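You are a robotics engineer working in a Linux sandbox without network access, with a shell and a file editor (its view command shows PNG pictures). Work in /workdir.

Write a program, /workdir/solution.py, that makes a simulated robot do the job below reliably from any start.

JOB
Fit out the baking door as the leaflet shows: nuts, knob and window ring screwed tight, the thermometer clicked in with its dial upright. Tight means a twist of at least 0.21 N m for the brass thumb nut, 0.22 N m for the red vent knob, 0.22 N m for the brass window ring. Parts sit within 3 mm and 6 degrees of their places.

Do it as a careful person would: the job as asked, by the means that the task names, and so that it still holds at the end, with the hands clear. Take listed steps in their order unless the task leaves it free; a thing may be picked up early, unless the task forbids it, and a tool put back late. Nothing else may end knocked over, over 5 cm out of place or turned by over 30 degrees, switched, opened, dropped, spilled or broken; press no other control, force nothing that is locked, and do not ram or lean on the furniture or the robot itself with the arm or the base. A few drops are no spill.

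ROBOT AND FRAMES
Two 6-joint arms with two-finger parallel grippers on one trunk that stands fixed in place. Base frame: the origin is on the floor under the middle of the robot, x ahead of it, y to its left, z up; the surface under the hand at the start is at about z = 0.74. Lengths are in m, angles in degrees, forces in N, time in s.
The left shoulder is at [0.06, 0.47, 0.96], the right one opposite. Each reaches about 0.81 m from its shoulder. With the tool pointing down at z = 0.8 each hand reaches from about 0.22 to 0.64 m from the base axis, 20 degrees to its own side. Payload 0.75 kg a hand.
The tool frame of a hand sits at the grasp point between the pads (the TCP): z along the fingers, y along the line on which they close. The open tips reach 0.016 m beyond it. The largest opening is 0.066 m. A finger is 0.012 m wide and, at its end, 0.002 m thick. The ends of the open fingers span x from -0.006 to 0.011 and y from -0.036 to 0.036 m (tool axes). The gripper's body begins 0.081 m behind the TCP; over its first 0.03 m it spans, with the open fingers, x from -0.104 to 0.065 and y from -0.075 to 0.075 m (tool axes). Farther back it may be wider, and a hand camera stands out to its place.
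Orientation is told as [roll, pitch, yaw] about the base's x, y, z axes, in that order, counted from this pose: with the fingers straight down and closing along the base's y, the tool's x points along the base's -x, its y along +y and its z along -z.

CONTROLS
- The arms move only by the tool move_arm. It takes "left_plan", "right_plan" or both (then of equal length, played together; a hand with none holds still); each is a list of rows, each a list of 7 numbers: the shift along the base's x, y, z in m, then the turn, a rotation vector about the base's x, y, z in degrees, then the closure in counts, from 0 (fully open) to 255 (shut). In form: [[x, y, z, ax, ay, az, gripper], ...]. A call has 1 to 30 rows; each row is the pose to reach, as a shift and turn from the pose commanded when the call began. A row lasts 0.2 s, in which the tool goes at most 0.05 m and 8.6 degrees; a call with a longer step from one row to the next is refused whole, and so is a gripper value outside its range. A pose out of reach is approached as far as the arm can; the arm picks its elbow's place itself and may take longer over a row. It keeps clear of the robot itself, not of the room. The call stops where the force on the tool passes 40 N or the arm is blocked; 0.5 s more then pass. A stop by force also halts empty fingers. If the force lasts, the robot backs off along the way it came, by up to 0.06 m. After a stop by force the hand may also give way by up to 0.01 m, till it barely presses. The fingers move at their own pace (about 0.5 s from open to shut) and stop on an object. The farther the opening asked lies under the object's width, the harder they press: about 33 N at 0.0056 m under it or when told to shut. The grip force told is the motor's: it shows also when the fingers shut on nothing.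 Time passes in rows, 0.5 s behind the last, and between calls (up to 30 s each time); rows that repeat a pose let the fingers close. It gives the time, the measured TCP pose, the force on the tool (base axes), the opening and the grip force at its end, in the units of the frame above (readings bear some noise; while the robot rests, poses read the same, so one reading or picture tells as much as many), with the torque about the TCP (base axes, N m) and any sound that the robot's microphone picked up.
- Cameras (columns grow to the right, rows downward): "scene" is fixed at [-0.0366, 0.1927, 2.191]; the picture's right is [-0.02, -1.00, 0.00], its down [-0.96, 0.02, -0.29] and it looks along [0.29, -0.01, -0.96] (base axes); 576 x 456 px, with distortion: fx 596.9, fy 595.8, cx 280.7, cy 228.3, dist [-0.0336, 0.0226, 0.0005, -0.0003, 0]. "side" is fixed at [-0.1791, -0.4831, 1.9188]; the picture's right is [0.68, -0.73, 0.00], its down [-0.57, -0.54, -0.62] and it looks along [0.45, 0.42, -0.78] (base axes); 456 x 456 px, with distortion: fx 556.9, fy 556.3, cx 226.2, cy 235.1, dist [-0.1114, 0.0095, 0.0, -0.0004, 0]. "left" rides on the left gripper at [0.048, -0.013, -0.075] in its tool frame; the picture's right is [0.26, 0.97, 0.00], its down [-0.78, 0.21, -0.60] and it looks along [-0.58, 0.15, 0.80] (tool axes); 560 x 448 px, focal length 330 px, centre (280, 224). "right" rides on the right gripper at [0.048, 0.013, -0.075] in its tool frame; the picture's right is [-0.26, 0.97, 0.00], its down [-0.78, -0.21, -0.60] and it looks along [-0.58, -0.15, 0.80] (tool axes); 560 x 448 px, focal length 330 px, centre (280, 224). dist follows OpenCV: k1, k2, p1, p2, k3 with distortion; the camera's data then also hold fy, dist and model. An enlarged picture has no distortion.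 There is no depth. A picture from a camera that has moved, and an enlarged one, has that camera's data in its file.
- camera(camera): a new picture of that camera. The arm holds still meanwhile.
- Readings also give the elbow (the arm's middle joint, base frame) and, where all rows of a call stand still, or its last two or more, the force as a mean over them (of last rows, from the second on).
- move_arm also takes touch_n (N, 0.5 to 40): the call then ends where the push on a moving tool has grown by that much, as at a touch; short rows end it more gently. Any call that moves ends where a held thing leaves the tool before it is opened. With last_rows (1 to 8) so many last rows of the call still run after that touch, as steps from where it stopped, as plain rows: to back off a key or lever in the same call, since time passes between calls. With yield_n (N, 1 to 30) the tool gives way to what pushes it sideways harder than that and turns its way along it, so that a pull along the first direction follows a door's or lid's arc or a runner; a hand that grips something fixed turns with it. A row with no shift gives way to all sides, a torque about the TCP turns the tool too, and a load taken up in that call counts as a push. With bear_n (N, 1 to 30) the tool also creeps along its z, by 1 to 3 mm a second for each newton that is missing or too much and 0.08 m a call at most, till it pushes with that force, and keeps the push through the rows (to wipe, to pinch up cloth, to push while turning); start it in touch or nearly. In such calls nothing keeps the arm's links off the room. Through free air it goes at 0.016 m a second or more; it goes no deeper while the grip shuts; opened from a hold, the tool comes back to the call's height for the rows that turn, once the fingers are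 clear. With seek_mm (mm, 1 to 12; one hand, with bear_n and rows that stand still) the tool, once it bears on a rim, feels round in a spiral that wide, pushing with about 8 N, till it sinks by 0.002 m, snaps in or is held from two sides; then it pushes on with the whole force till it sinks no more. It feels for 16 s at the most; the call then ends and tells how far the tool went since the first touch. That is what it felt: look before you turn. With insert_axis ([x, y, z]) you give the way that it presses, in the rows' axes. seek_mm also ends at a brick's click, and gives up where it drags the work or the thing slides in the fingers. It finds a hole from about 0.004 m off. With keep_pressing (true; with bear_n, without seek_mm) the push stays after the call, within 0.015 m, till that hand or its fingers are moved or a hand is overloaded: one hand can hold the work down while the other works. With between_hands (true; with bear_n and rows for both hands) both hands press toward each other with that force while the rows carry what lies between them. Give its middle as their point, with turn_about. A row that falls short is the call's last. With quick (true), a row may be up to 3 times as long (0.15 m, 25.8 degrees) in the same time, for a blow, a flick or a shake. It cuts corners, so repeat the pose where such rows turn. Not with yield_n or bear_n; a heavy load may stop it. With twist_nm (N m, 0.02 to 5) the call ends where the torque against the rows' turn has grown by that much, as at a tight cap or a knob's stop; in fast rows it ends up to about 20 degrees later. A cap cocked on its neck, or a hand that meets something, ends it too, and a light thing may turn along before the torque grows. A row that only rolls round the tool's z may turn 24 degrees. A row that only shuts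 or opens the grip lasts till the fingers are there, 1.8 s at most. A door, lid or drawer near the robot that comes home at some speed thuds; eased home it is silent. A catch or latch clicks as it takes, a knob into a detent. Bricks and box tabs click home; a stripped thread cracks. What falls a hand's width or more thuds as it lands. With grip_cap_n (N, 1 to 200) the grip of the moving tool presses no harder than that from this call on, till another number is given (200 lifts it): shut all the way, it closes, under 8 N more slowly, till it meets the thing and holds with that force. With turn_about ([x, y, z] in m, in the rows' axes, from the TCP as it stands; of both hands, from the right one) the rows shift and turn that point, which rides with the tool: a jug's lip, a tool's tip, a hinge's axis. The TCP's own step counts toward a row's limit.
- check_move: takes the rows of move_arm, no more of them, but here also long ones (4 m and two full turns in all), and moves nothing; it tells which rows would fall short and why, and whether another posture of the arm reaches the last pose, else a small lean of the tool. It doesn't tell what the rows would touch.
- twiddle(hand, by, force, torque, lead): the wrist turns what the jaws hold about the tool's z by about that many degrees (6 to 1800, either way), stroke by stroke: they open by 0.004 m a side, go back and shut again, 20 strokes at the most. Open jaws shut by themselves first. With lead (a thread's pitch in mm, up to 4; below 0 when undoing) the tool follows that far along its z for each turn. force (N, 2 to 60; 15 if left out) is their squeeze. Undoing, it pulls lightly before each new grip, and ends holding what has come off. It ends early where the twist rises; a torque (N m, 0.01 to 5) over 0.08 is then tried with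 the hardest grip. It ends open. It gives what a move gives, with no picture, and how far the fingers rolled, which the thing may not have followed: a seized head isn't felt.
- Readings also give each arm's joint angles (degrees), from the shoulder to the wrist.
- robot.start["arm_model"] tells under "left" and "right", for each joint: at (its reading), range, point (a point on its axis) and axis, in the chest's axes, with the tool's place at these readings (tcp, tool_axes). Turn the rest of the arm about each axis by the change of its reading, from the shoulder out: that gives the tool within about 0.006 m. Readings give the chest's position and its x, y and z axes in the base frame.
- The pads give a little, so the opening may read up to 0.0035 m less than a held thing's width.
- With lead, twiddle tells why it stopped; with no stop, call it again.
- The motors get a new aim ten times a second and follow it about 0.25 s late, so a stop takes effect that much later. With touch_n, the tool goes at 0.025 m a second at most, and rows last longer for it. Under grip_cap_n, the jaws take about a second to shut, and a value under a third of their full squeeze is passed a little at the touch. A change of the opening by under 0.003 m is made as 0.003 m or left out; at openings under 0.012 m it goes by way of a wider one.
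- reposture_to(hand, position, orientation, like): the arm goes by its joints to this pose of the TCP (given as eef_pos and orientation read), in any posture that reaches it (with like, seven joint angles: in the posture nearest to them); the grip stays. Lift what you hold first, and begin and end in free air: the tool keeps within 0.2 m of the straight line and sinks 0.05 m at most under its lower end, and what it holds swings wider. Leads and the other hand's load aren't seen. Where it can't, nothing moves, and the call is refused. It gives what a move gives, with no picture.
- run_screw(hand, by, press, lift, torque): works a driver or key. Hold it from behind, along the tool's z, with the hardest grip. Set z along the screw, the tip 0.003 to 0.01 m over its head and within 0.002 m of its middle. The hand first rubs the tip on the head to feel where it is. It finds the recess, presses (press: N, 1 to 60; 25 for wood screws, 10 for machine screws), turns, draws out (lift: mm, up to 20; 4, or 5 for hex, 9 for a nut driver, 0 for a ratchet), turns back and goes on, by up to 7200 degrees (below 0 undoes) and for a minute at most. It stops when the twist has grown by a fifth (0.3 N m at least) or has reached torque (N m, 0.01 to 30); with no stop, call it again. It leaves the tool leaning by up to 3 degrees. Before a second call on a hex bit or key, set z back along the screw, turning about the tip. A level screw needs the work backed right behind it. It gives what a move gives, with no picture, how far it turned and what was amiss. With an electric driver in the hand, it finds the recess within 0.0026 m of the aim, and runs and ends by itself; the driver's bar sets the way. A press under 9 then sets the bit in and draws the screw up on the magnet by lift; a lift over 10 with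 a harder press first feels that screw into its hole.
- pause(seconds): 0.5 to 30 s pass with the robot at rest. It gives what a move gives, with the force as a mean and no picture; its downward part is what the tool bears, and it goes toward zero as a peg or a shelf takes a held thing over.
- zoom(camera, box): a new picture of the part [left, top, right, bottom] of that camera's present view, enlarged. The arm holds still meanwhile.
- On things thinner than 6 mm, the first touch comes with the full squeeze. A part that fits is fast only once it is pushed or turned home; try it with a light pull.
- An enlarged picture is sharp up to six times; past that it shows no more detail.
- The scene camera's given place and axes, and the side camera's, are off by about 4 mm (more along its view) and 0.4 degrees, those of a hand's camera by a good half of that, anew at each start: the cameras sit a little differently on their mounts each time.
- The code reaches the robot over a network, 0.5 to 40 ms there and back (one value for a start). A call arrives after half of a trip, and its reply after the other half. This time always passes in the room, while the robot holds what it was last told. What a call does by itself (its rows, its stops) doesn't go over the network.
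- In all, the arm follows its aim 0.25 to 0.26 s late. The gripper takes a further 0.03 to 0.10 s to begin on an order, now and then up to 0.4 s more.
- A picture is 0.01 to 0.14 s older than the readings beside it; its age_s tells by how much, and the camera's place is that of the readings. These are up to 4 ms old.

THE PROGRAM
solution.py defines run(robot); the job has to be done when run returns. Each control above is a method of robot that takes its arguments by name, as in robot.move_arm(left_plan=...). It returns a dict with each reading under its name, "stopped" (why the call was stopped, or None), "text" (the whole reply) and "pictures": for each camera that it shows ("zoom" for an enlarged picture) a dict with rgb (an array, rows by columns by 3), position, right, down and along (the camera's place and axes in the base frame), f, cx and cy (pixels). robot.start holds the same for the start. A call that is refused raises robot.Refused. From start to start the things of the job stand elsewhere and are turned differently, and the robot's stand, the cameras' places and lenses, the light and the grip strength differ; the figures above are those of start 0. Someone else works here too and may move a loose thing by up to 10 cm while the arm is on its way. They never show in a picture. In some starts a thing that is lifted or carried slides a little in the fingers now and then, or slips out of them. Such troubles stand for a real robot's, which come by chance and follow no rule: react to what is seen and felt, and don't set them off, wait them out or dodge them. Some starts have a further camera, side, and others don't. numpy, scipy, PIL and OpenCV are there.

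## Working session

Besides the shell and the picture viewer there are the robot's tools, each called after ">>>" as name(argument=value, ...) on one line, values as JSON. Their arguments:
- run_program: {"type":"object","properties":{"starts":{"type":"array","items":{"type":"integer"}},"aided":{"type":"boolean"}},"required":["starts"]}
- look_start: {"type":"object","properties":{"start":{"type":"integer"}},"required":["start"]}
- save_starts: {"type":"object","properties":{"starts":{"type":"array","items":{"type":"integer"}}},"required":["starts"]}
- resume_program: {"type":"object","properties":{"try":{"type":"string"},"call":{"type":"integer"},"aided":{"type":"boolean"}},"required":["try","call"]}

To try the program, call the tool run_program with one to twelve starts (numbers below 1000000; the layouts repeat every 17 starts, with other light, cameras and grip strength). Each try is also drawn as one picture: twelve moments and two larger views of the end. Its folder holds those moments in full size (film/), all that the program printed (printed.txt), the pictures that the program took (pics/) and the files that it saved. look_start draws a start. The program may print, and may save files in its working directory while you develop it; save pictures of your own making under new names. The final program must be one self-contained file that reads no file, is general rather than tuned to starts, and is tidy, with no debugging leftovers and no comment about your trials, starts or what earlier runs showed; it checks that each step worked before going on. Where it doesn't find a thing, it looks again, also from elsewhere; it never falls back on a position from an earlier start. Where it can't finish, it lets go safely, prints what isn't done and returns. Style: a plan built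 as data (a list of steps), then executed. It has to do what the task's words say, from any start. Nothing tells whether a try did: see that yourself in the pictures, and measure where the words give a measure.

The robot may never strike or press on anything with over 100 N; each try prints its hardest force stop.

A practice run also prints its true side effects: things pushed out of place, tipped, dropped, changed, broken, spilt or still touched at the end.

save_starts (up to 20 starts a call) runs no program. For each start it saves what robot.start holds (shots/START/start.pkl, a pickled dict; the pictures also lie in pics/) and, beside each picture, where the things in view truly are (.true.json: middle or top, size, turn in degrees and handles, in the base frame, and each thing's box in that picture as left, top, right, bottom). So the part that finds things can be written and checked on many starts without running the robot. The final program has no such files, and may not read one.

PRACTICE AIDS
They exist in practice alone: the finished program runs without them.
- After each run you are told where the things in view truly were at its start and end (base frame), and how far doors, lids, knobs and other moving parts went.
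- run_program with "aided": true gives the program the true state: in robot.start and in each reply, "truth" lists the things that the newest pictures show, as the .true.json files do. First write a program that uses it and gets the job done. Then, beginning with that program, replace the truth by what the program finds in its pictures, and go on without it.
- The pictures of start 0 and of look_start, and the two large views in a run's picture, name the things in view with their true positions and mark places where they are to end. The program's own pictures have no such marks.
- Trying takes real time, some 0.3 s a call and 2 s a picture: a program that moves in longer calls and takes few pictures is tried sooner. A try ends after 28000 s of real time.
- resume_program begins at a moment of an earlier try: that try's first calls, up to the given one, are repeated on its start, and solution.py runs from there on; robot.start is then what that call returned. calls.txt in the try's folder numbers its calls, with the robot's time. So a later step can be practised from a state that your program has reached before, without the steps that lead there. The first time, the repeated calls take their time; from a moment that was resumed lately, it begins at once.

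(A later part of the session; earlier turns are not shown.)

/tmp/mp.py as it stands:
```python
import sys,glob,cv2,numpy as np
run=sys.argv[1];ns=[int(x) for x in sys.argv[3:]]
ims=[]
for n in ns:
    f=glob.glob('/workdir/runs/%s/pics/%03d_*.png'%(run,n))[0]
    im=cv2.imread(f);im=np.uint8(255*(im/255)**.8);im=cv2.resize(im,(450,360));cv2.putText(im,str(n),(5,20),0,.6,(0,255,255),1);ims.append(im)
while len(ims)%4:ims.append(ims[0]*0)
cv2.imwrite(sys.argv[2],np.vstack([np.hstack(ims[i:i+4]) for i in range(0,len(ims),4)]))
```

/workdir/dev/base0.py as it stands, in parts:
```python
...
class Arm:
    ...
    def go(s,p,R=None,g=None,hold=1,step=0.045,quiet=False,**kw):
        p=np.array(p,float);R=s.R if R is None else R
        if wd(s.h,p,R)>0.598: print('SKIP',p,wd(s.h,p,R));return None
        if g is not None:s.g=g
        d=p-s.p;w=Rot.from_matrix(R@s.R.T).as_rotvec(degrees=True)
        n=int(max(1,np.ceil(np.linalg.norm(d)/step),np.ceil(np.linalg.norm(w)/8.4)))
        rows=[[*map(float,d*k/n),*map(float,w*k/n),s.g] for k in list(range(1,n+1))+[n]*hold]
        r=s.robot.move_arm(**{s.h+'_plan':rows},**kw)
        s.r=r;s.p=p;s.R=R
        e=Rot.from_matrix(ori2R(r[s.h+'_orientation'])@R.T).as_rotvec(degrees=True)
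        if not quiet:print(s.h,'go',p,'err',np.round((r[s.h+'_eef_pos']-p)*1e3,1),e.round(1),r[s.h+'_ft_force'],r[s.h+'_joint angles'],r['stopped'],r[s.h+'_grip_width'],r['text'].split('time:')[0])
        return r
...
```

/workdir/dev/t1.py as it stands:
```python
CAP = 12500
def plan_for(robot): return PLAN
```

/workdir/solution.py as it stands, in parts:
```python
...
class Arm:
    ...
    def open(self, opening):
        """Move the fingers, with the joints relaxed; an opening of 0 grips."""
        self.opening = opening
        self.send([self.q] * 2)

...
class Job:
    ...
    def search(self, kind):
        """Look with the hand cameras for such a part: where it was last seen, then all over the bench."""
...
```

>>> run_program(starts=[2006,2007,2008,2009,2010,2011,2012,2014,2015,2016,2019,2020])

```text
start 2006: the program ran to its end; ended at 1421 s after 854 calls; force stops 0; side effects: none; picture: runs/022_start2006/film.png
truly, at the start (base frame, m): long ceramic spacer middle [0.608, 0.334, 0.758], turned 108.0 degrees; long ceramic spacer middle [0.339, 0.422, 0.758], turned -89.0 degrees; wooden handle bar middle [0.468, 0.562, 0.751], turned -90.0 degrees; steel vent disc middle [0.297, -0.085, 0.749], turned -71.0 degrees; short brass collar middle [0.409, -0.129, 0.748], turned -66.0 degrees; round sight glass middle [0.608, 0.2, 0.746], turned 107.0 degrees; stepped ceramic bush middle [0.367, -0.202, 0.754], turned -124.0 degrees; brass thumb nut middle [0.274, 0.436, 0.748], turned 132.0 degrees; brass thumb nut middle [0.563, 0.534, 0.748], turned 62.0 degrees; red vent knob middle [0.586, -0.221, 0.75], turned 122.0 degrees; brass window ring middle [0.438, -0.053, 0.752], turned 103.0 degrees; oven thermometer middle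 [0.332, 0.56, 0.756], turned 158.0 degrees; baking door middle [0.395, 0.19, 0.791], turned -90.0 degrees
truly, at the end (base frame, m): long ceramic spacer middle [0.38, 0.115, 0.79], turned 138.0 degrees; long ceramic spacer middle [0.38, 0.264, 0.79], turned -104.0 degrees; wooden handle bar middle [0.38, 0.19, 0.819], turned 90.0 degrees; steel vent disc middle [0.295, 0.189, 0.781], turned 90.0 degrees; short brass collar middle [0.295, 0.19, 0.798], turned 70.0 degrees; round sight glass middle [0.475, 0.125, 0.79], turned 65.0 degrees; stepped ceramic bush middle [0.474, 0.255, 0.774], turned -63.0 degrees; brass thumb nut middle [0.38, 0.115, 0.838], turned 149.0 degrees; brass thumb nut middle [0.379, 0.265, 0.838], turned 22.0 degrees; red vent knob middle [0.295, 0.19, 0.816], turned -159.0 degrees; brass window ring middle [0.475, 0.125, 0.789], turned 127.0 degrees; oven thermometer middle [0.474, 0.255, 0.777], turned -89.0 degrees; red sealing ring middle [0.35, -0.88, 0.755], turned -90.0 degrees
The door is fitted out.

start 2007: the program ran to its end; ended at 1627 s after 931 calls; force stops 0; side effects: none; picture: runs/022_start2007/film.png
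truly, at the start (base frame, m): long ceramic spacer middle [0.606, 0.132, 0.758], turned 67.0 degrees; long ceramic spacer middle [0.261, 0.433, 0.758], turned -8.0 degrees; wooden handle bar middle [0.293, 0.626, 0.751], turned 88.0 degrees; steel vent disc middle [0.333, -0.091, 0.749], turned 98.0 degrees; short brass collar middle [0.238, -0.078, 0.748], turned -43.0 degrees; round sight glass middle [0.602, -0.035, 0.746], turned -69.0 degrees; stepped ceramic bush middle [0.503, -0.067, 0.754], turned 64.0 degrees; brass thumb nut middle [0.344, 0.45, 0.748], turned -171.0 degrees; brass thumb nut middle [0.395, 0.522, 0.748], turned 132.0 degrees; red vent knob middle [0.337, -0.295, 0.75], turned -106.0 degrees; brass window ring middle [0.426, -0.19, 0.752], turned 7.0 degrees; oven thermometer middle [0.41, 0.666, 0.767], turned 82.0 degrees; baking door middle [0.395, 0.19, 0.791], turned -90.0 degrees; leaflet middle [0.767, 0.21, 0.873], turned -88.0 degrees
truly, at the end (base frame, m): long ceramic spacer middle [0.381, 0.114, 0.79], turned 80.0 degrees; long ceramic spacer middle [0.38, 0.265, 0.79], turned -39.0 degrees; wooden handle bar middle [0.381, 0.19, 0.819], turned -90.0 degrees; steel vent disc middle [0.295, 0.19, 0.781], turned -180.0 degrees; short brass collar middle [0.295, 0.19, 0.798], turned -148.0 degrees; round sight glass middle [0.476, 0.125, 0.79], turned -38.0 degrees; stepped ceramic bush middle [0.475, 0.255, 0.774], turned 108.0 degrees; brass thumb nut middle [0.38, 0.265, 0.838], turned 147.0 degrees; brass thumb nut middle [0.38, 0.115, 0.838], turned 103.0 degrees; red vent knob middle [0.295, 0.19, 0.816], turned 49.0 degrees; brass window ring middle [0.475, 0.125, 0.789], turned 1.0 degrees; oven thermometer middle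 [0.475, 0.255, 0.777], turned -90.0 degrees; red sealing ring middle [0.35, -0.88, 0.755], turned -90.0 degrees
The door is fitted out.

start 2008: the program ran to its end; ended at 1600 s after 913 calls; force stops 0; side effects: none; picture: runs/022_start2008/film.png
truly, at the start (base frame, m): long ceramic spacer middle [0.238, 0.305, 0.758], turned -58.0 degrees; long ceramic spacer middle [0.272, 0.477, 0.758], turned 20.0 degrees; wooden handle bar middle [0.532, 0.283, 0.751], turned 13.0 degrees; steel vent disc middle [0.326, -0.281, 0.749], turned 71.0 degrees; short brass collar middle [0.474, -0.384, 0.748], turned 152.0 degrees; round sight glass middle [0.579, -0.417, 0.746], turned 169.0 degrees; stepped ceramic bush middle [0.367, -0.414, 0.754], turned 152.0 degrees; brass thumb nut middle [0.419, 0.485, 0.748], turned 54.0 degrees; brass thumb nut middle [0.374, 0.294, 0.748], turned 63.0 degrees; red vent knob middle [0.616, -0.114, 0.75], turned 154.0 degrees; brass window ring middle [0.455, -0.218, 0.752], turned 83.0 degrees; oven thermometer middle [0.453, 0.382, 0.767], turned -139.0 degrees; baking door middle [0.395, 0.04, 0.791], turned -90.0 degrees; leaflet middle [0.768, -0.009, 0.873], turned -87.0 degrees
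truly, at the end (base frame, m): long ceramic spacer middle [0.381, -0.035, 0.79], turned 63.0 degrees; long ceramic spacer middle [0.381, 0.115, 0.79], turned -26.0 degrees; wooden handle bar middle [0.381, 0.039, 0.819], turned -90.0 degrees; steel vent disc middle [0.295, 0.04, 0.781], turned 90.0 degrees; short brass collar middle [0.295, 0.04, 0.798], turned -148.0 degrees; round sight glass middle [0.476, -0.024, 0.79], turned -102.0 degrees; stepped ceramic bush middle [0.475, 0.105, 0.774], turned -164.0 degrees; brass thumb nut middle [0.381, -0.035, 0.838], turned -116.0 degrees; brass thumb nut middle [0.38, 0.115, 0.838], turned 39.0 degrees; red vent knob middle [0.295, 0.04, 0.816], turned 114.0 degrees; brass window ring middle [0.476, -0.025, 0.789], turned 90.0 degrees; oven thermometer middle [0.475, 0.105, 0.777], turned -89.0 degrees
fit vent knob: the fingers did not get round the vent knob
The door is fitted out.

start 2009: the program ran to its end; ended at 1539 s after 875 calls; force stops 0; side effects: none; picture: runs/022_start2009/film.png
truly, at the start (base frame, m): long ceramic spacer middle [0.239, 0.455, 0.758], turned -114.0 degrees; long ceramic spacer middle [0.714, 0.367, 0.758], turned -126.0 degrees; wooden handle bar middle [0.491, 0.537, 0.751], turned -107.0 degrees; steel vent disc middle [0.3, -0.21, 0.749], turned 166.0 degrees; short brass collar middle [0.503, -0.348, 0.748], turned -85.0 degrees; round sight glass middle [0.416, -0.249, 0.746], turned -12.0 degrees; stepped ceramic bush middle [0.686, -0.171, 0.754], turned 99.0 degrees; brass thumb nut middle [0.404, 0.583, 0.748], turned -167.0 degrees; brass thumb nut middle [0.242, 0.362, 0.748], turned 50.0 degrees; red vent knob middle [0.42, -0.342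, 0.75], turned -10.0 degrees; brass window ring middle [0.409, -0.173, 0.752], turned 164.0 degrees; oven thermometer middle [0.352, 0.455, 0.767], turned -10.0 degrees; baking door middle [0.395, 0.09, 0.791], turned -90.0 degrees; leaflet middle [0.697, 0.116, 0.873], turned -93.0 degrees
truly, at the end (base frame, m): long ceramic spacer middle [0.38, 0.165, 0.79], turned -159.0 degrees; long ceramic spacer middle [0.38, 0.015, 0.79], turned 146.0 degrees; wooden handle bar middle [0.38, 0.09, 0.819], turned 90.0 degrees; steel vent disc middle [0.294, 0.09, 0.781], turned 90.0 degrees; round sight glass middle [0.475, 0.024, 0.79], turned 155.0 degrees; brass thumb nut middle [0.38, 0.165, 0.838], turned 121.0 degrees; brass thumb nut middle [0.38, 0.015, 0.838], turned 144.0 degrees; red vent knob middle [0.295, 0.09, 0.816], turned 68.0 degrees; brass window ring middle [0.475, 0.025, 0.789], turned -68.0 degrees; oven thermometer middle [0.475, 0.155, 0.777], turned -89.0 degrees; red sealing ring middle [0.35, -0.98, 0.755], turned -90.0 degrees
The door is fitted out.

start 2010: the program ran to its end; ended at 1540 s after 888 calls; force stops 0; side effects: none; picture: runs/022_start2010/film.png
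truly, at the start (base frame, m): long ceramic spacer middle [0.264, 0.317, 0.758], turned 8.0 degrees; long ceramic spacer middle [0.381, 0.543, 0.758], turned -41.0 degrees; wooden handle bar middle [0.56, 0.434, 0.751], turned -8.0 degrees; steel vent disc middle [0.436, -0.198, 0.749], turned 84.0 degrees; short brass collar middle [0.622, -0.01, 0.748], turned 140.0 degrees; round sight glass middle [0.602, -0.163, 0.746], turned 109.0 degrees; stepped ceramic bush middle [0.412, -0.311, 0.754], turned 137.0 degrees; brass thumb nut middle [0.6, 0.364, 0.748], turned -139.0 degrees; brass thumb nut middle [0.235, 0.561, 0.748], turned 145.0 degrees; red vent knob middle [0.646, -0.306, 0.75], turned -147.0 degrees; brass window ring middle [0.607, 0.069, 0.752], turned -87.0 degrees; oven thermometer middle [0.451, 0.343, 0.767], turned -65.0 degrees; baking door middle [0.395, 0.09, 0.791], turned -90.0 degrees
truly, at the end (base frame, m): long ceramic spacer middle [0.38, 0.164, 0.79], turned -5.0 degrees; long ceramic spacer middle [0.38, 0.015, 0.79], turned -146.0 degrees; wooden handle bar middle [0.38, 0.09, 0.819], turned -90.0 degrees; steel vent disc middle [0.295, 0.09, 0.781], turned 91.0 degrees; short brass collar middle [0.295, 0.09, 0.798], turned 141.0 degrees; round sight glass middle [0.474, 0.025, 0.79], turned 158.0 degrees; stepped ceramic bush middle [0.475, 0.155, 0.774], turned -178.0 degrees; brass thumb nut middle [0.38, 0.165, 0.838], turned -151.0 degrees; brass thumb nut middle [0.38, 0.015, 0.838], turned -107.0 degrees; red vent knob middle [0.295, 0.09, 0.816], turned -116.0 degrees; brass window ring middle [0.475, 0.025, 0.789], turned -141.0 degrees; oven thermometer middle [0.475, 0.155, 0.777], turned -89.0 degrees
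The door is fitted out.

start 2011: the program ran to its end; ended at 1679 s after 963 calls; force stops 0; side effects: none; picture: runs/022_start2011/film.png
truly, at the start (base frame, m): long ceramic spacer middle [0.578, 0.36, 0.758], turned -153.0 degrees; long ceramic spacer middle [0.379, 0.36, 0.758], turned 69.0 degrees; wooden handle bar middle [0.484, 0.448, 0.751], turned 84.0 degrees; steel vent disc middle [0.277, -0.38, 0.749], turned 85.0 degrees; short brass collar middle [0.534, -0.159, 0.748], turned 113.0 degrees; round sight glass middle [0.585, -0.191, 0.746], turned 171.0 degrees; stepped ceramic bush middle [0.344, -0.249, 0.754], turned -3.0 degrees; brass thumb nut middle [0.25, 0.497, 0.748], turned -144.0 degrees; brass thumb nut middle [0.561, 0.471, 0.748], turned 7.0 degrees; red vent knob middle [0.272, -0.204, 0.75], turned -17.0 degrees; brass window ring middle [0.595, -0.329, 0.752], turned 63.0 degrees; oven thermometer middle [0.395, 0.623, 0.767], turned 89.0 degrees; baking door middle [0.395, 0.09, 0.791], turned -90.0 degrees
truly, at the end (base frame, m): long ceramic spacer middle [0.38, 0.014, 0.79], turned 21.0 degrees; long ceramic spacer middle [0.38, 0.164, 0.79], turned 33.0 degrees; wooden handle bar middle [0.38, 0.091, 0.819], turned -91.0 degrees; steel vent disc middle [0.295, 0.09, 0.781], turned 0.0 degrees; short brass collar middle [0.295, 0.09, 0.798], turned 158.0 degrees; round sight glass middle [0.475, 0.024, 0.79], turned -146.0 degrees; stepped ceramic bush middle [0.475, 0.155, 0.774], turned 41.0 degrees; brass thumb nut middle [0.38, 0.015, 0.838], turned 55.0 degrees; brass thumb nut middle [0.38, 0.165, 0.838], turned -51.0 degrees; red vent knob middle [0.295, 0.09, 0.816], turned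 -85.0 degrees; brass window ring middle [0.475, 0.025, 0.789], turned 160.0 degrees; oven thermometer middle [0.475, 0.155, 0.777], turned -90.0 degrees
fit left spacer: the left arm stopped in row 6 (left hand): the held thing left the tool; the commanded pose is now the measured one
fit right thumb nut: the left arm fell short
The door is fitted out.

start 2012: the program ran to its end; ended at 1586 s after 919 calls; force stops 0; side effects: none; picture: runs/022_start2012/film.png
truly, at the start (base frame, m): long ceramic spacer middle [0.442, 0.388, 0.758], turned 42.0 degrees; long ceramic spacer middle [0.464, 0.457, 0.758], turned 13.0 degrees; wooden handle bar middle [0.361, 0.311, 0.751], turned 1.0 degrees; steel vent disc middle [0.293, -0.163, 0.749], turned -101.0 degrees; short brass collar middle [0.445, -0.248, 0.748], turned 124.0 degrees; round sight glass middle [0.401, -0.19, 0.746], turned -141.0 degrees; stepped ceramic bush middle [0.605, 0.089, 0.754], turned -49.0 degrees; brass thumb nut middle [0.282, 0.407, 0.748], turned 107.0 degrees; brass thumb nut middle [0.261, 0.46, 0.748], turned 90.0 degrees; red vent knob middle [0.302, -0.331, 0.75], turned 158.0 degrees; brass window ring middle [0.61, -0.254, 0.752], turned -151.0 degrees; oven thermometer middle [0.291, 0.59, 0.767], turned -146.0 degrees; baking door middle [0.395, 0.09, 0.791], turned -90.0 degrees
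truly, at the end (base frame, m): long ceramic spacer middle [0.38, 0.014, 0.79], turned -8.0 degrees; long ceramic spacer middle [0.38, 0.164, 0.79], turned -32.0 degrees; wooden handle bar middle [0.38, 0.089, 0.819], turned -91.0 degrees; steel vent disc middle [0.295, 0.09, 0.781], turned -180.0 degrees; short brass collar middle [0.295, 0.09, 0.798], turned 151.0 degrees; round sight glass middle [0.474, 0.023, 0.79], turned -68.0 degrees; stepped ceramic bush middle [0.476, 0.154, 0.774], turned -94.0 degrees; brass thumb nut middle [0.38, 0.164, 0.838], turned 137.0 degrees; brass thumb nut middle [0.38, 0.014, 0.838], turned -103.0 degrees; red vent knob middle [0.295, 0.09, 0.816], turned 104.0 degrees; brass window ring middle [0.475, 0.024, 0.789], turned -127.0 degrees; oven thermometer middle [0.475, 0.154, 0.777], turned -90.0 degrees
fit vent disc: the right arm stopped in row 5 (right hand): the held thing left the tool; the commanded pose is now the measured one
The door is fitted out.

start 2014: the program ran to its end; ended at 1535 s after 917 calls; force stops 0; side effects: none; picture: runs/022_start2014/film.png
truly, at the start (base frame, m): long ceramic spacer middle [0.334, 0.355, 0.758], turned -153.0 degrees; long ceramic spacer middle [0.401, 0.436, 0.758], turned -24.0 degrees; wooden handle bar middle [0.63, 0.454, 0.751], turned -170.0 degrees; steel vent disc middle [0.344, -0.194, 0.749], turned 92.0 degrees; short brass collar middle [0.247, -0.189, 0.748], turned 95.0 degrees; round sight glass middle [0.621, -0.172, 0.746], turned 41.0 degrees; stepped ceramic bush middle [0.311, -0.358, 0.754], turned 166.0 degrees; brass thumb nut middle [0.59, 0.276, 0.748], turned -164.0 degrees; brass thumb nut middle [0.46, 0.353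, 0.748], turned 139.0 degrees; red vent knob middle [0.645, -0.315, 0.75], turned 141.0 degrees; brass window ring middle [0.452, -0.171, 0.752], turned -127.0 degrees; oven thermometer middle [0.278, 0.461, 0.767], turned -141.0 degrees; baking door middle [0.395, 0.09, 0.791], turned -90.0 degrees; leaflet middle [0.758, 0.138, 0.873], turned -92.0 degrees
truly, at the end (base frame, m): long ceramic spacer middle [0.381, 0.165, 0.79], turned -167.0 degrees; long ceramic spacer middle [0.38, 0.015, 0.79], turned -70.0 degrees; wooden handle bar middle [0.38, 0.089, 0.819], turned 89.0 degrees; steel vent disc middle [0.295, 0.091, 0.781], turned -180.0 degrees; short brass collar middle [0.295, 0.09, 0.798], turned 6.0 degrees; round sight glass middle [0.475, 0.025, 0.79], turned 105.0 degrees; stepped ceramic bush middle [0.475, 0.155, 0.774], turned -146.0 degrees; brass thumb nut middle [0.38, 0.015, 0.838], turned 138.0 degrees; brass thumb nut middle [0.38, 0.165, 0.838], turned 101.0 degrees; red vent knob middle [0.295, 0.09, 0.816], turned -169.0 degrees; brass window ring middle [0.475, 0.025, 0.789], turned -167.0 degrees; oven thermometer middle [0.475, 0.155, 0.777], turned -91.0 degrees; red sealing ring middle [0.35, -0.98, 0.755], turned -90.0 degrees
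The door is fitted out.

start 2015: the program ran to its end; ended at 1490 s after 854 calls; force stops 0; side effects: none; picture: runs/022_start2015/film.png
truly, at the start (base frame, m): long ceramic spacer middle [0.329, 0.343, 0.758], turned 154.0 degrees; long ceramic spacer middle [0.55, 0.341, 0.758], turned 158.0 degrees; wooden handle bar middle [0.635, 0.438, 0.751], turned -101.0 degrees; steel vent disc middle [0.355, -0.197, 0.749], turned 29.0 degrees; short brass collar middle [0.585, -0.207, 0.748], turned -59.0 degrees; round sight glass middle [0.39, -0.337, 0.746], turned -176.0 degrees; stepped ceramic bush middle [0.594, -0.399, 0.754], turned -18.0 degrees; brass thumb nut middle [0.265, 0.41, 0.748], turned -165.0 degrees; brass thumb nut middle [0.263, 0.356, 0.748], turned 158.0 degrees; red vent knob middle [0.601, -0.342, 0.75], turned -112.0 degrees; brass window ring middle [0.507, -0.176, 0.752], turned -147.0 degrees; oven thermometer middle [0.412, 0.352, 0.767], turned 70.0 degrees; baking door middle [0.395, 0.09, 0.791], turned -90.0 degrees
truly, at the end (base frame, m): long ceramic spacer middle [0.38, 0.014, 0.79], turned 125.0 degrees; long ceramic spacer middle [0.38, 0.164, 0.79], turned 127.0 degrees; wooden handle bar middle [0.381, 0.09, 0.819], turned 90.0 degrees; steel vent disc middle [0.294, 0.09, 0.781], turned 2.0 degrees; short brass collar middle [0.295, 0.09, 0.798], turned -5.0 degrees; round sight glass middle [0.474, 0.024, 0.79], turned 124.0 degrees; stepped ceramic bush middle [0.475, 0.154, 0.774], turned 58.0 degrees; brass thumb nut middle [0.38, 0.015, 0.838], turned -144.0 degrees; brass thumb nut middle [0.38, 0.165, 0.838], turned -93.0 degrees; red vent knob middle [0.295, 0.09, 0.816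], turned -59.0 degrees; brass window ring middle [0.475, 0.025, 0.789], turned -64.0 degrees; oven thermometer middle [0.475, 0.155, 0.778], turned -90.0 degrees; red sealing ring middle [0.35, -0.98, 0.755], turned -90.0 degrees
The door is fitted out.

start 2016: the program ran to its end; ended at 1599 s after 959 calls; force stops 0; side effects: none; picture: runs/022_start2016/film.png
truly, at the start (base frame, m): long ceramic spacer middle [0.381, 0.356, 0.758], turned 98.0 degrees; long ceramic spacer middle [0.305, 0.438, 0.758], turned -105.0 degrees; wooden handle bar middle [0.615, 0.454, 0.751], turned 149.0 degrees; steel vent disc middle [0.316, -0.225, 0.749], turned -118.0 degrees; short brass collar middle [0.426, -0.391, 0.748], turned 2.0 degrees; round sight glass middle [0.331, -0.324, 0.746], turned 82.0 degrees; stepped ceramic bush middle [0.368, -0.389, 0.754], turned 145.0 degrees; brass thumb nut middle [0.474, 0.361, 0.748], turned -126.0 degrees; brass thumb nut middle [0.6, 0.062, 0.748], turned -48.0 degrees; red vent knob middle [0.682, -0.204, 0.75], turned -17.0 degrees; brass window ring middle [0.481, -0.472, 0.752], turned 145.0 degrees; oven thermometer middle [0.39, 0.553, 0.767], turned 179.0 degrees; baking door middle [0.395, 0.04, 0.791], turned -90.0 degrees; leaflet middle [0.748, 0.099, 0.873], turned -86.0 degrees
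truly, at the end (base frame, m): long ceramic spacer middle [0.38, 0.114, 0.79], turned 67.0 degrees; long ceramic spacer middle [0.381, -0.036, 0.79], turned 0.0 degrees; wooden handle bar middle [0.381, 0.039, 0.819], turned 90.0 degrees; steel vent disc middle [0.295, 0.04, 0.781], turned -90.0 degrees; round sight glass middle [0.475, -0.025, 0.79], turned 153.0 degrees; stepped ceramic bush middle [0.475, 0.105, 0.774], turned -154.0 degrees; brass thumb nut middle [0.38, 0.115, 0.838], turned 175.0 degrees; brass thumb nut middle [0.381, -0.035, 0.838], turned 18.0 degrees; red vent knob middle [0.295, 0.04, 0.816], turned -40.0 degrees; brass window ring middle [0.476, -0.025, 0.789], turned -148.0 degrees; oven thermometer middle [0.475, 0.105, 0.777], turned -90.0 degrees; red sealing ring middle [0.35, -1.03, 0.755], turned -90.0 degrees
The door is fitted out.

start 2019: the program ran to its end; ended at 1525 s after 914 calls; force stops 0; side effects: none; picture: runs/022_start2019/film.png
truly, at the start (base frame, m): long ceramic spacer middle [0.294, 0.43, 0.758], turned 176.0 degrees; long ceramic spacer middle [0.542, 0.3, 0.758], turned -168.0 degrees; wooden handle bar middle [0.484, 0.374, 0.751], turned -94.0 degrees; steel vent disc middle [0.627, -0.297, 0.749], turned -3.0 degrees; short brass collar middle [0.425, -0.332, 0.748], turned 17.0 degrees; round sight glass middle [0.599, -0.139, 0.746], turned -116.0 degrees; stepped ceramic bush middle [0.314, -0.421, 0.754], turned 139.0 degrees; brass thumb nut middle [0.391, 0.307, 0.748], turned 132.0 degrees; brass thumb nut middle [0.649, 0.272, 0.748], turned -84.0 degrees; red vent knob middle [0.472, -0.443, 0.75], turned 119.0 degrees; brass window ring middle [0.348,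 -0.263, 0.752], turned 108.0 degrees; oven thermometer middle [0.281, 0.308, 0.767], turned 7.0 degrees
truly, at the end (base frame, m): long ceramic spacer middle [0.38, -0.086, 0.79], turned -6.0 degrees; long ceramic spacer middle [0.38, 0.064, 0.79], turned 161.0 degrees; wooden handle bar middle [0.38, -0.01, 0.819], turned -90.0 degrees; steel vent disc middle [0.295, -0.01, 0.781], turned 0.0 degrees; short brass collar middle [0.295, -0.01, 0.798], turned 62.0 degrees; round sight glass middle [0.475, -0.076, 0.79], turned -58.0 degrees; stepped ceramic bush middle [0.475, 0.055, 0.774], turned 156.0 degrees; brass thumb nut middle [0.38, 0.065, 0.838], turned 71.0 degrees; brass thumb nut middle [0.38, -0.085, 0.838], turned -155.0 degrees; red vent knob middle [0.295, -0.01, 0.816], turned 113.0 degrees; brass window ring middle [0.475, -0.075, 0.789], turned 115.0 degrees; oven thermometer middle [0.475, 0.055, 0.777], turned -91.0 degrees; red sealing ring middle [0.35, -1.08, 0.755], turned -90.0 degrees
The door is fitted out.

start 2020: the program ran to its end; ended at 1669 s after 974 calls; force stops 0; side effects: none; picture: runs/022_start2020/film.png
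truly, at the start (base frame, m): long ceramic spacer middle [0.278, 0.382, 0.758], turned 81.0 degrees; long ceramic spacer middle [0.423, 0.642, 0.758], turned -66.0 degrees; wooden handle bar middle [0.583, 0.405, 0.751], turned -11.0 degrees; steel vent disc middle [0.349, -0.122, 0.749], turned -83.0 degrees; short brass collar middle [0.482, -0.092, 0.748], turned 63.0 degrees; round sight glass middle [0.626, -0.248, 0.746], turned 134.0 degrees; stepped ceramic bush middle [0.46, -0.349, 0.754], turned -40.0 degrees; brass thumb nut middle [0.401, 0.372, 0.748], turned -158.0 degrees; brass thumb nut middle [0.419, 0.44, 0.748], turned -164.0 degrees; red vent knob middle [0.471, -0.217, 0.75], turned 116.0 degrees; brass window ring middle [0.588, -0.105, 0.752], turned -79.0 degrees; oven thermometer middle [0.34, 0.45, 0.767], turned 99.0 degrees; baking door middle [0.445, 0.14, 0.791], turned -90.0 degrees
truly, at the end (base frame, m): long ceramic spacer middle [0.43, 0.065, 0.79], turned 51.0 degrees; long ceramic spacer middle [0.43, 0.215, 0.79], turned -127.0 degrees; wooden handle bar middle [0.43, 0.14, 0.819], turned -90.0 degrees; steel vent disc middle [0.345, 0.139, 0.781], turned 1.0 degrees; short brass collar middle [0.344, 0.14, 0.798], turned 47.0 degrees; round sight glass middle [0.524, 0.075, 0.79], turned -157.0 degrees; stepped ceramic bush middle [0.525, 0.204, 0.774], turned 40.0 degrees; brass thumb nut middle [0.43, 0.065, 0.838], turned -171.0 degrees; brass thumb nut middle [0.43, 0.215, 0.838], turned 98.0 degrees; red vent knob middle [0.345, 0.14, 0.816], turned 5.0 degrees; brass window ring middle [0.525, 0.075, 0.789], turned -40.0 degrees; oven thermometer middle [0.525, 0.205, 0.777], turned -89.0 degrees; red sealing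 ring middle [0.4, -0.93, 0.755], turned -90.0 degrees
fit sight glass: the fingers did not close on the sight glass
The door is fitted out.
```

```bash
cd /workdir; cmp solution.py runs/022_start2006/solution.py && echo same; python3 - <<'E'
import cv2,glob,numpy as np
ims=[]
for r in sorted(glob.glob('/workdir/runs/022_*')):
    f=sorted(glob.glob(r+'/film/*.png'))[-1];im=cv2.imread(f);h,w=im.shape[:2]
    im=cv2.resize(im,(480,int(480*h/w)));cv2.putText(im,r[-4:],(5,20),0,.6,(0,255,255),2);ims.append(cv2.resize(im,(480,400)))
cv2.imwrite('/tmp/a.png',np.vstack([np.hstack(ims[i:i+4]) for i in range(0,12,4)]))
E
ls runs/017_start68; grep -n -i -E "twist|tight" dev/hooks.py dev/t1.py dev/ev.py | head -20; python3 dev/ev.py 017 | head -3 | cut -c1-900
```

```text
same
calls.txt
dev.txt
film.png
printed.txt
raw.pkl
rec.pkl
solution.py
dev/hooks.py:66:_wrap(Strokes, 'twist_by', lambda r, s, turn, n=0: log('  twist_by %.0f' % turn, n, 'at %.1f' % s.angle, 'sum %.0f' % s.turned, 'twist', r if r is None else round(r, 3), 'raw %.2f' % s.arm.twist, 'lead %.2f' % s.arm.lead[5], 'off', s.offset * 1e3, 'F', _F(s.arm), 'w %.1f' % (s.arm.width * 1e3), 'z %.1f' % (s.part.pose.p[2] * 1e3)))
dev/hooks.py:69:_wrap(Strokes, 'tighten', lambda r, s, *a: log('tightened %.0f' % s.turned, a))
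68 glass l16 L-1 h-3; bush r8 L-0 l0 L-1 h-0; ring l24 L5 h6; thermometer l90t64 L-1 l48t90 L26 h25; thermometer L24 snap; spacer l0 L0 h-0; spacer l0 L0 h0; bar l0 !!the left arm stopped in row 6 (left hand):; 1 l0 L-0 h0; nut l0 L8 h9; nut l0 L9 h8; disc l8 L2 h-0; collar r40 L0 h0; knob r36 L10 h8
69 glass r36 L-0 l0 L-0 h4 h-2; bush r8 L-0 l0 L-0 h-1; ring r8 L0 l0 L9 h7; thermometer l56t90 sh0.58 L28 h27; thermometer L27 snap; spacer l0 L0 h1; spacer l24 L0 h-1; bar l0 L16 h1; nut l0 L8 h9; nut l0 L7 h8; disc l24 L-0 h-0; collar l0 L-1 h-1; knob r36 L8 h9
70 glass r16 L-1 h-0; bush r0 L-1 l16 L2 h-2; ring r16 L7 h6; thermometer l48t90 L20 h20; thermometer L18 snap; spacer l0 L0 h0; spacer l16 L-0 h0; bar l0 !!the left arm stopped in row 6 (left hand):; 1 l0 L-0 h1; nut l0 L8 h9; nut l16 L8 h8; disc r0 L-1 h0; collar r0 sh0.54 L1 h-1; knob r32 L7 h9
```

View /tmp/a.png

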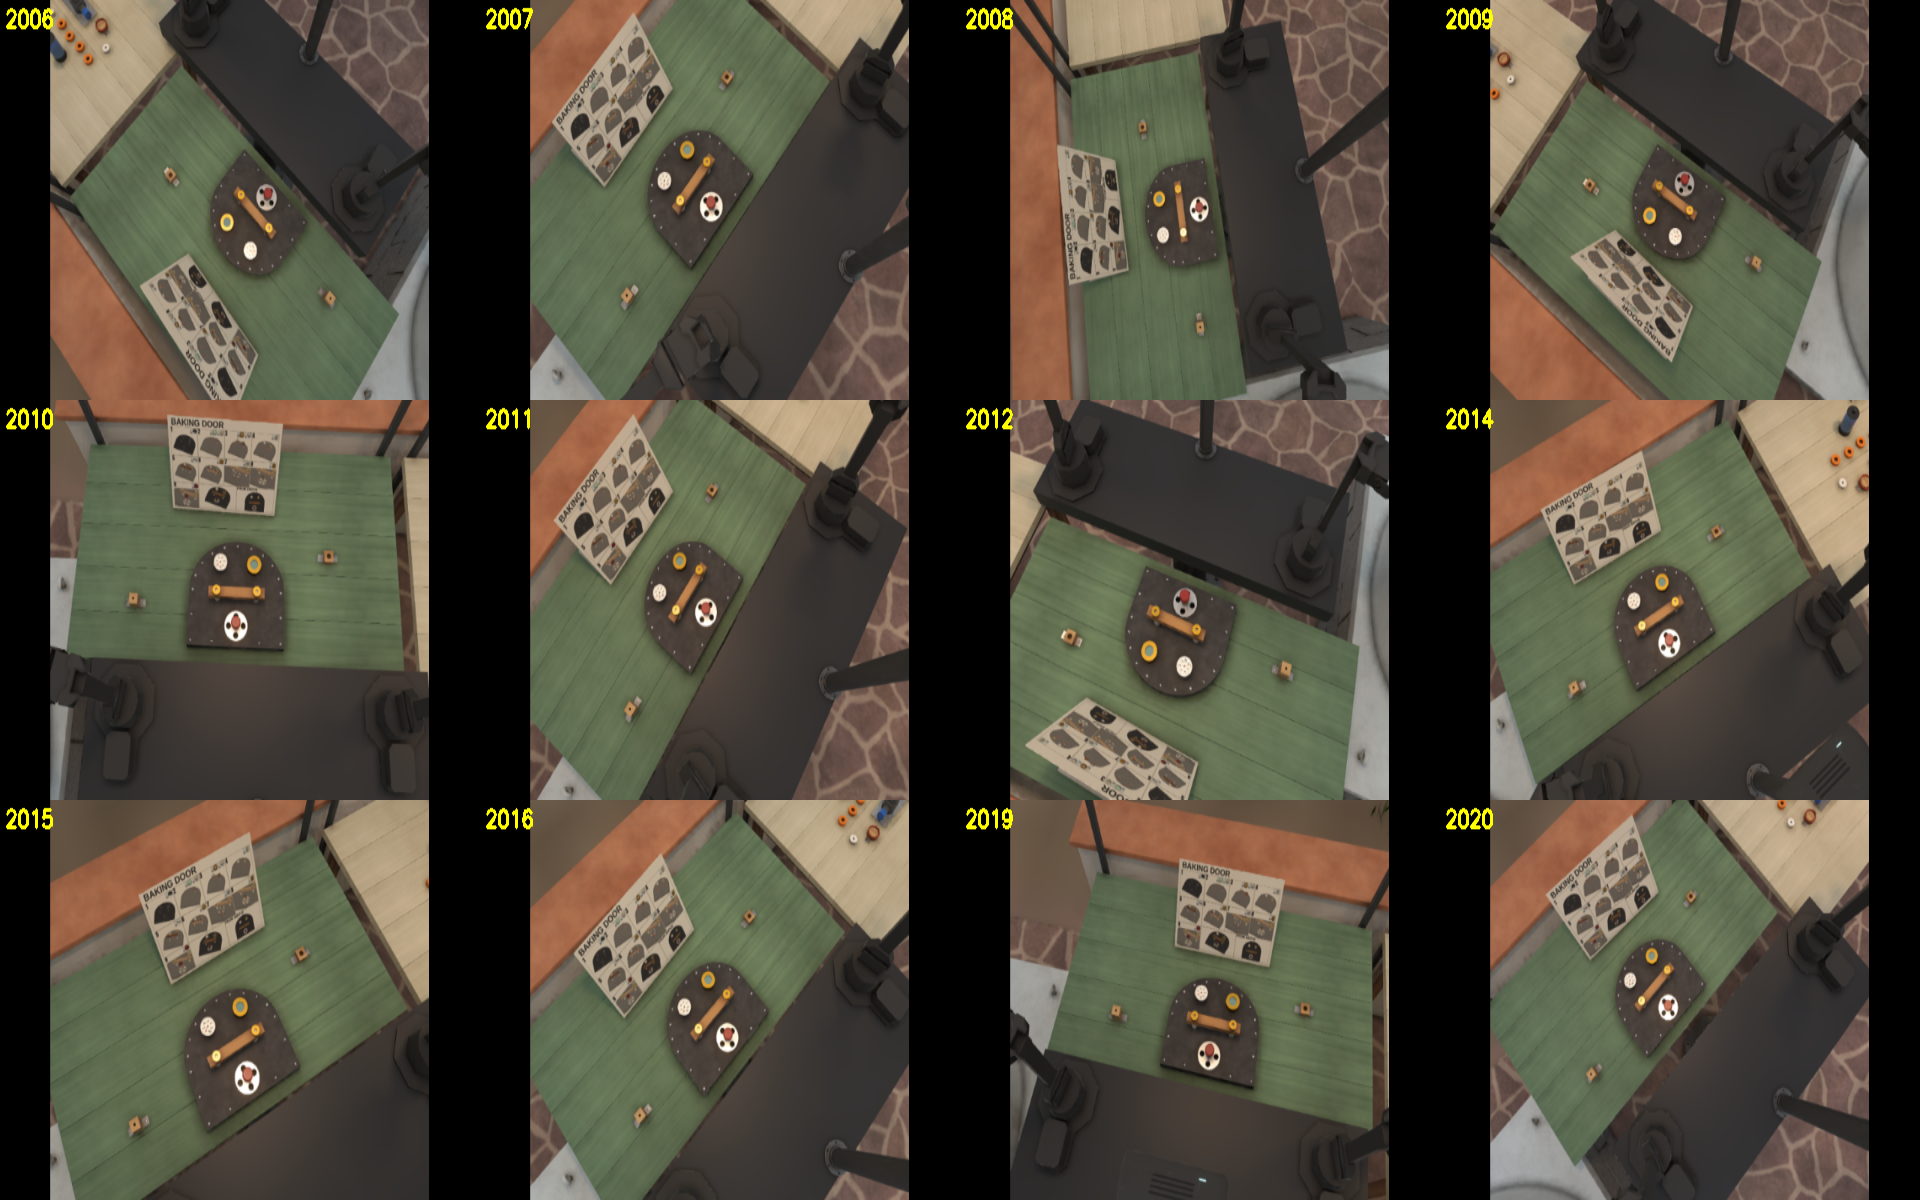

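```bash
cd /workdir && diff <(sed -n '/^class Strokes/,/^def needle_heading/p' runs/017_start68/solution.py) <(sed -n '/^class Strokes/,/^def needle_heading/p' solution.py) && echo "Strokes identical"; grep -E "twist=" runs/017_start68/solution.py | cut -c1-130; python3 - <<'E'
import glob,re,numpy as np
for r in sorted(glob.glob('/workdir/runs/017_*')):
    cur=[];out=[]
    for l in open(r+'/dev.txt'):
        m=re.search(r'twist_by (\d+).* sum (-?\d+) twist (-?[\d.]+)',l)
        if m:cur.append((int(m[1]),int(m[2]),float(m[3])))
        if 'tightened' in l and cur:
            free=[t for a,s,t in cur if s<cur[-1][1]-150 and s>400]
            out.append('%4d free %.2f end %s'%(cur[-1][1],np.median(free) if free else -1,' '.join('%.2f'%t for _,_,t in cur[-3:])));cur=[]
    print(r[-2:],' | '.join(out))
E
```

```text
Strokes identical
WINDOW_RING = Fitting("window ring", RING, seat(DOOR.WINDOW, -8), entry=16, rest=10, turn=1060, twist=0.42)
LEFT_NUT = Fitting("left thumb nut", NUT, seat(DOOR.STUDS[0], 58), entry=13, rest=10.5, turn=2160, twist=0.32)
RIGHT_NUT = Fitting("right thumb nut", NUT, seat(DOOR.STUDS[1], 58), entry=13, rest=10.5, turn=2160, twist=0.32)
VENT_KNOB = Fitting("vent knob", KNOB, seat(DOOR.VENT, 34), entry=13, rest=10.5, turn=2160, twist=0.35)
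68 1089 free 0.05 end 0.40 0.52 0.55 | 2175 free 0.08 end 0.23 0.40 0.46 | 2174 free 0.06 end 0.23 0.34 0.39 | 2180 free 0.02 end 0.34 0.37 0.44
69 1091 free 0.05 end 0.40 0.47 0.52 | 2167 free 0.04 end 0.26 0.37 0.44 | 2186 free 0.02 end 0.23 0.37 0.45 | 2159 free 0.05 end 0.27 0.39 0.46
70 1084 free 0.07 end 0.40 0.44 0.53 | 2168 free 0.06 end 0.26 0.33 0.37 | 2166 free 0.05 end 0.24 0.39 0.47 | 2158 free 0.06 end 0.30 0.43 0.47
72 1083 free 0.09 end 0.30 0.42 0.47 | 2219 free 0.03 end 0.21 0.33 0.47 | 2252 free 0.04 end 0.27 0.38 0.47 | 2230 free 0.04 end 0.29 0.40 0.39
75 1088 free 0.04 end 0.34 0.48 0.50 | 2255 free 0.05 end 0.28 0.38 0.49 | 2183 free 0.06 end 0.20 0.29 0.45 | 2185 free 0.04 end 0.33 0.41 0.41
77 1077 free 0.01 end 0.26 0.45 0.62 | 2234 free 0.04 end 0.24 0.33 0.41 | 2244 free 0.05 end 0.32 0.43 0.50 | 2190 free 0.07 end 0.27 0.38 0.45
78 1075 free 0.07 end 0.35 0.47 0.62 | 2178 free 0.07 end 0.32 0.40 0.37 | 2247 free 0.03 end 0.26 0.36 0.43 | 2193 free 0.04 end 0.30 0.39 0.44
79 1099 free 0.04 end 0.56 0.41 0.67 | 2172 free 0.05 end 0.31 0.42 0.38 | 2158 free 0.06 end 0.31 0.39 0.47 | 2178 free 0.08 end 0.26 0.35 0.39
80 1088 free 0.03 end 0.39 0.50 0.59 | 2170 free 0.04 end 0.23 0.39 0.49 | 2195 free 0.05 end 0.23 0.41 0.51 | 2170 free 0.05 end 0.23 0.36 0.41
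82 1096 free 0.06 end 0.24 0.45 0.55 | 2246 free 0.05 end 0.29 0.38 0.46 | 2178 free 0.05 end 0.32 0.41 0.40 | 2201 free 0.06 end 0.29 0.41 0.44
83 1090 free 0.11 end 0.39 0.54 0.63 | 2179 free 0.05 end 0.20 0.32 0.45 | 2171 free 0.06 end 0.30 0.42 0.41
88 1077 free -0.03 end 0.35 0.47 0.53 | 2240 free 0.05 end 0.21 0.37 0.37 | 2256 free 0.05 end 0.26 0.37 0.32 | 2170 free 0.06 end 0.34 0.39 0.41
```

```bash
cd /workdir && python3 - <<'E'
import glob,re,os
for s in (2008,2011,2020,2012):
    r='runs/022_start%d'%s
    calls=[l.split() for l in open(r+'/calls.txt')]
    rep=[int(c[0]) for c in calls if c[3]=='reposture_to' and int(c[0])>2]
    picc=[(int(c[0]),c[1]) for c in calls if c[3] in('zoom','camera')]
    fs=sorted((int(os.path.basename(f).split('_')[0]),os.path.basename(f)) for f in glob.glob(r+'/pics/*.png') if not os.path.basename(f).startswith('000'))
    print(s,rep,len(picc),len(fs))
    for k in rep[::2]:
        i=sum(n<k for n,_ in picc)
        print('  ',k,[(picc[j],fs[j][1]) for j in range(i-4,i)],[fs[j][1] for j in range(i+8,i+12)])
E
```

```text
2008 [779, 782] 146 146
   779 [((750, '1321.5'), '806_right.png'), ((763, '1337.1'), '819_right.png'), ((764, '1337.1'), '820_zoom.png'), ((768, '1342.7'), '824_zoom.png')] ['854_zoom.png', '865_zoom.png', '866_right.png', '876_right.png']
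2011 [387, 390, 641, 644] 147 147
   387 [((370, '672.4'), '415_left.png'), ((371, '672.5'), '416_zoom.png'), ((372, '672.8'), '417_zoom.png'), ((377, '684.7'), '423_zoom.png')] ['449_zoom.png', '456_zoom.png', '457_left.png', '474_left.png']
   641 [((628, '1104.4'), '682_zoom.png'), ((629, '1104.4'), '683_zoom.png'), ((630, '1104.4'), '684_zoom.png'), ((634, '1116.5'), '689_zoom.png')] ['714_zoom.png', '724_zoom.png', '725_left.png', '734_left.png']
2020 [61, 64] 137 137
   61 [((42, '100.5'), '054_right.png'), ((46, '115.9'), '060_right.png'), ((48, '120.3'), '063_right.png'), ((51, '128.2'), '067_zoom.png')] ['098_zoom.png', '109_zoom.png', '126_zoom.png', '136_zoom.png']
2012 [716, 719] 132 132
   716 [((700, '1214.7'), '756_zoom.png'), ((701, '1214.8'), '757_zoom.png'), ((702, '1214.8'), '758_zoom.png'), ((706, '1227.2'), '762_zoom.png')] ['790_zoom.png', '799_zoom.png', '800_right.png', '818_right.png']
```

```bash
cd /workdir && python3 /tmp/mp.py 022_start2008 /tmp/a1.png 820 824 854 865; python3 /tmp/mp.py 022_start2011 /tmp/a2.png 423 449 689 714;  python3 /tmp/mp.py 022_start2020 /tmp/a3.png 67 98 109 126; python3 -c "
import cv2,numpy as np
cv2.imwrite('/tmp/a.png',np.vstack([cv2.imread('/tmp/a%d.png'%i) for i in (1,2,3)]))"; sed -n '765,795p' runs/022_start2008/calls.txt | tr '\n' ';' | sed 's/move_arm/m/g'; echo; sed -n '631,660p' runs/022_start2011/calls.txt | tr '\n' ';' | sed 's/move_arm/m/g'; echo;  sed -n '49,80p' runs/022_start2020/calls.txt | tr '\n' ';' | sed 's/move_arm/m/g'; echo; for f in runs/022_start2008/pics/{824,854}_zoom.json runs/022_start2011/pics/{689,714}_zoom.json runs/022_start2020/pics/{067,098}_zoom.json; do cut -c1-170 $f; echo; done
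```

```text
765 1338.4 s m;766 1341.1 s m;767 1342.6 s m;768 1342.7 s zoom;769 1343.8 s m;770 1345.8 s m;771 1347.7 s m;772 1349.6 s m;773 1351.5 s m;774 1353.0 s m;775 1353.8 s m;776 1354.5 s m;777 1355.4 s m;778 1357.2 s m;779 1357.9 s reposture_to;780 1358.8 s m;781 1360.0 s m;782 1360.7 s reposture_to;783 1362.3 s m;784 1368.9 s m;785 1370.3 s m;786 1370.3 s zoom;787 1370.3 s zoom;788 1370.4 s zoom;789 1370.4 s zoom;790 1370.5 s zoom;791 1370.5 s zoom;792 1370.5 s zoom;793 1370.6 s zoom;794 1377.9 s m;795 1379.4 s m;
631 1112.9 s m;632 1115.0 s m;633 1116.5 s m;634 1116.5 s zoom;635 1117.9 s m;636 1119.8 s m;637 1121.7 s m;638 1123.0 s m;639 1123.9 s m;640 1125.6 s m;641 1126.3 s reposture_to;642 1127.2 s m;643 1128.2 s m;644 1128.9 s reposture_to;645 1130.4 s m;646 1137.0 s m;647 1139.1 s m;648 1140.2 s m;649 1140.3 s zoom;650 1140.3 s zoom;651 1140.4 s zoom;652 1140.4 s zoom;653 1140.5 s zoom;654 1140.5 s zoom;655 1140.5 s zoom;656 1140.6 s zoom;657 1145.4 s m;658 1146.9 s m;659 1146.9 s zoom;660 1148.3 s m;
49 126.7 s m;50 128.2 s m;51 128.2 s zoom;52 129.6 s m;53 131.6 s m;54 133.5 s m;55 135.4 s m;56 136.6 s m;57 137.3 s m;58 138.2 s m;59 139.2 s m;60 140.9 s m;61 141.7 s reposture_to;62 142.7 s m;63 143.8 s m;64 144.6 s reposture_to;65 146.2 s m;66 152.7 s m;67 152.8 s zoom;68 152.8 s zoom;69 152.8 s zoom;70 152.9 s zoom;71 152.9 s zoom;72 153.0 s zoom;73 153.0 s zoom;74 153.1 s zoom;75 167.7 s m;76 168.8 s m;77 170.3 s m;78 170.4 s zoom;79 171.9 s m;80 173.9 s m;
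{"position": [0.5366, -0.1463, 0.8556], "right": [-0.1861, 0.9554, 0.2292], "down": [0.4378, -0.1282, 0.89], "along": [0.8797, 0.2659, -0.3944], "f": 718.6, "cx": 343.0, 

{"position": [0.5617, -0.184, 0.8562], "right": [-0.6532, 0.7227, 0.2259], "down": [0.4149, 0.092, 0.9052], "along": [0.6334, 0.685, -0.3599], "f": 815.3, "cx": 325.3, "c

{"position": [0.3124, 0.482, 0.8712], "right": [-0.1372, -0.9898, -0.0391], "down": [-0.6635, 0.0626, 0.7456], "along": [-0.7355, 0.1282, -0.6653], "f": 881.9, "cx": 255.

{"position": [0.2159, 0.4821, 0.8889], "right": [-0.3897, 0.9207, -0.0207], "down": [0.7826, 0.3429, 0.5195], "along": [0.4854, 0.1863, -0.8541], "f": 1008.0, "cx": 288.7

{"position": [0.557, -0.2332, 0.8699], "right": [0.2983, 0.9492, 0.1001], "down": [0.5527, -0.2573, 0.7927], "along": [0.7782, -0.1811, -0.6014], "f": 769.4, "cx": 317.0,

{"position": [0.626, -0.2637, 0.8445], "right": [-0.0032, 0.9814, 0.1917], "down": [0.2994, -0.182, 0.9366], "along": [0.9541, 0.0604, -0.2933], "f": 676.6, "cx": 353.1, 
```

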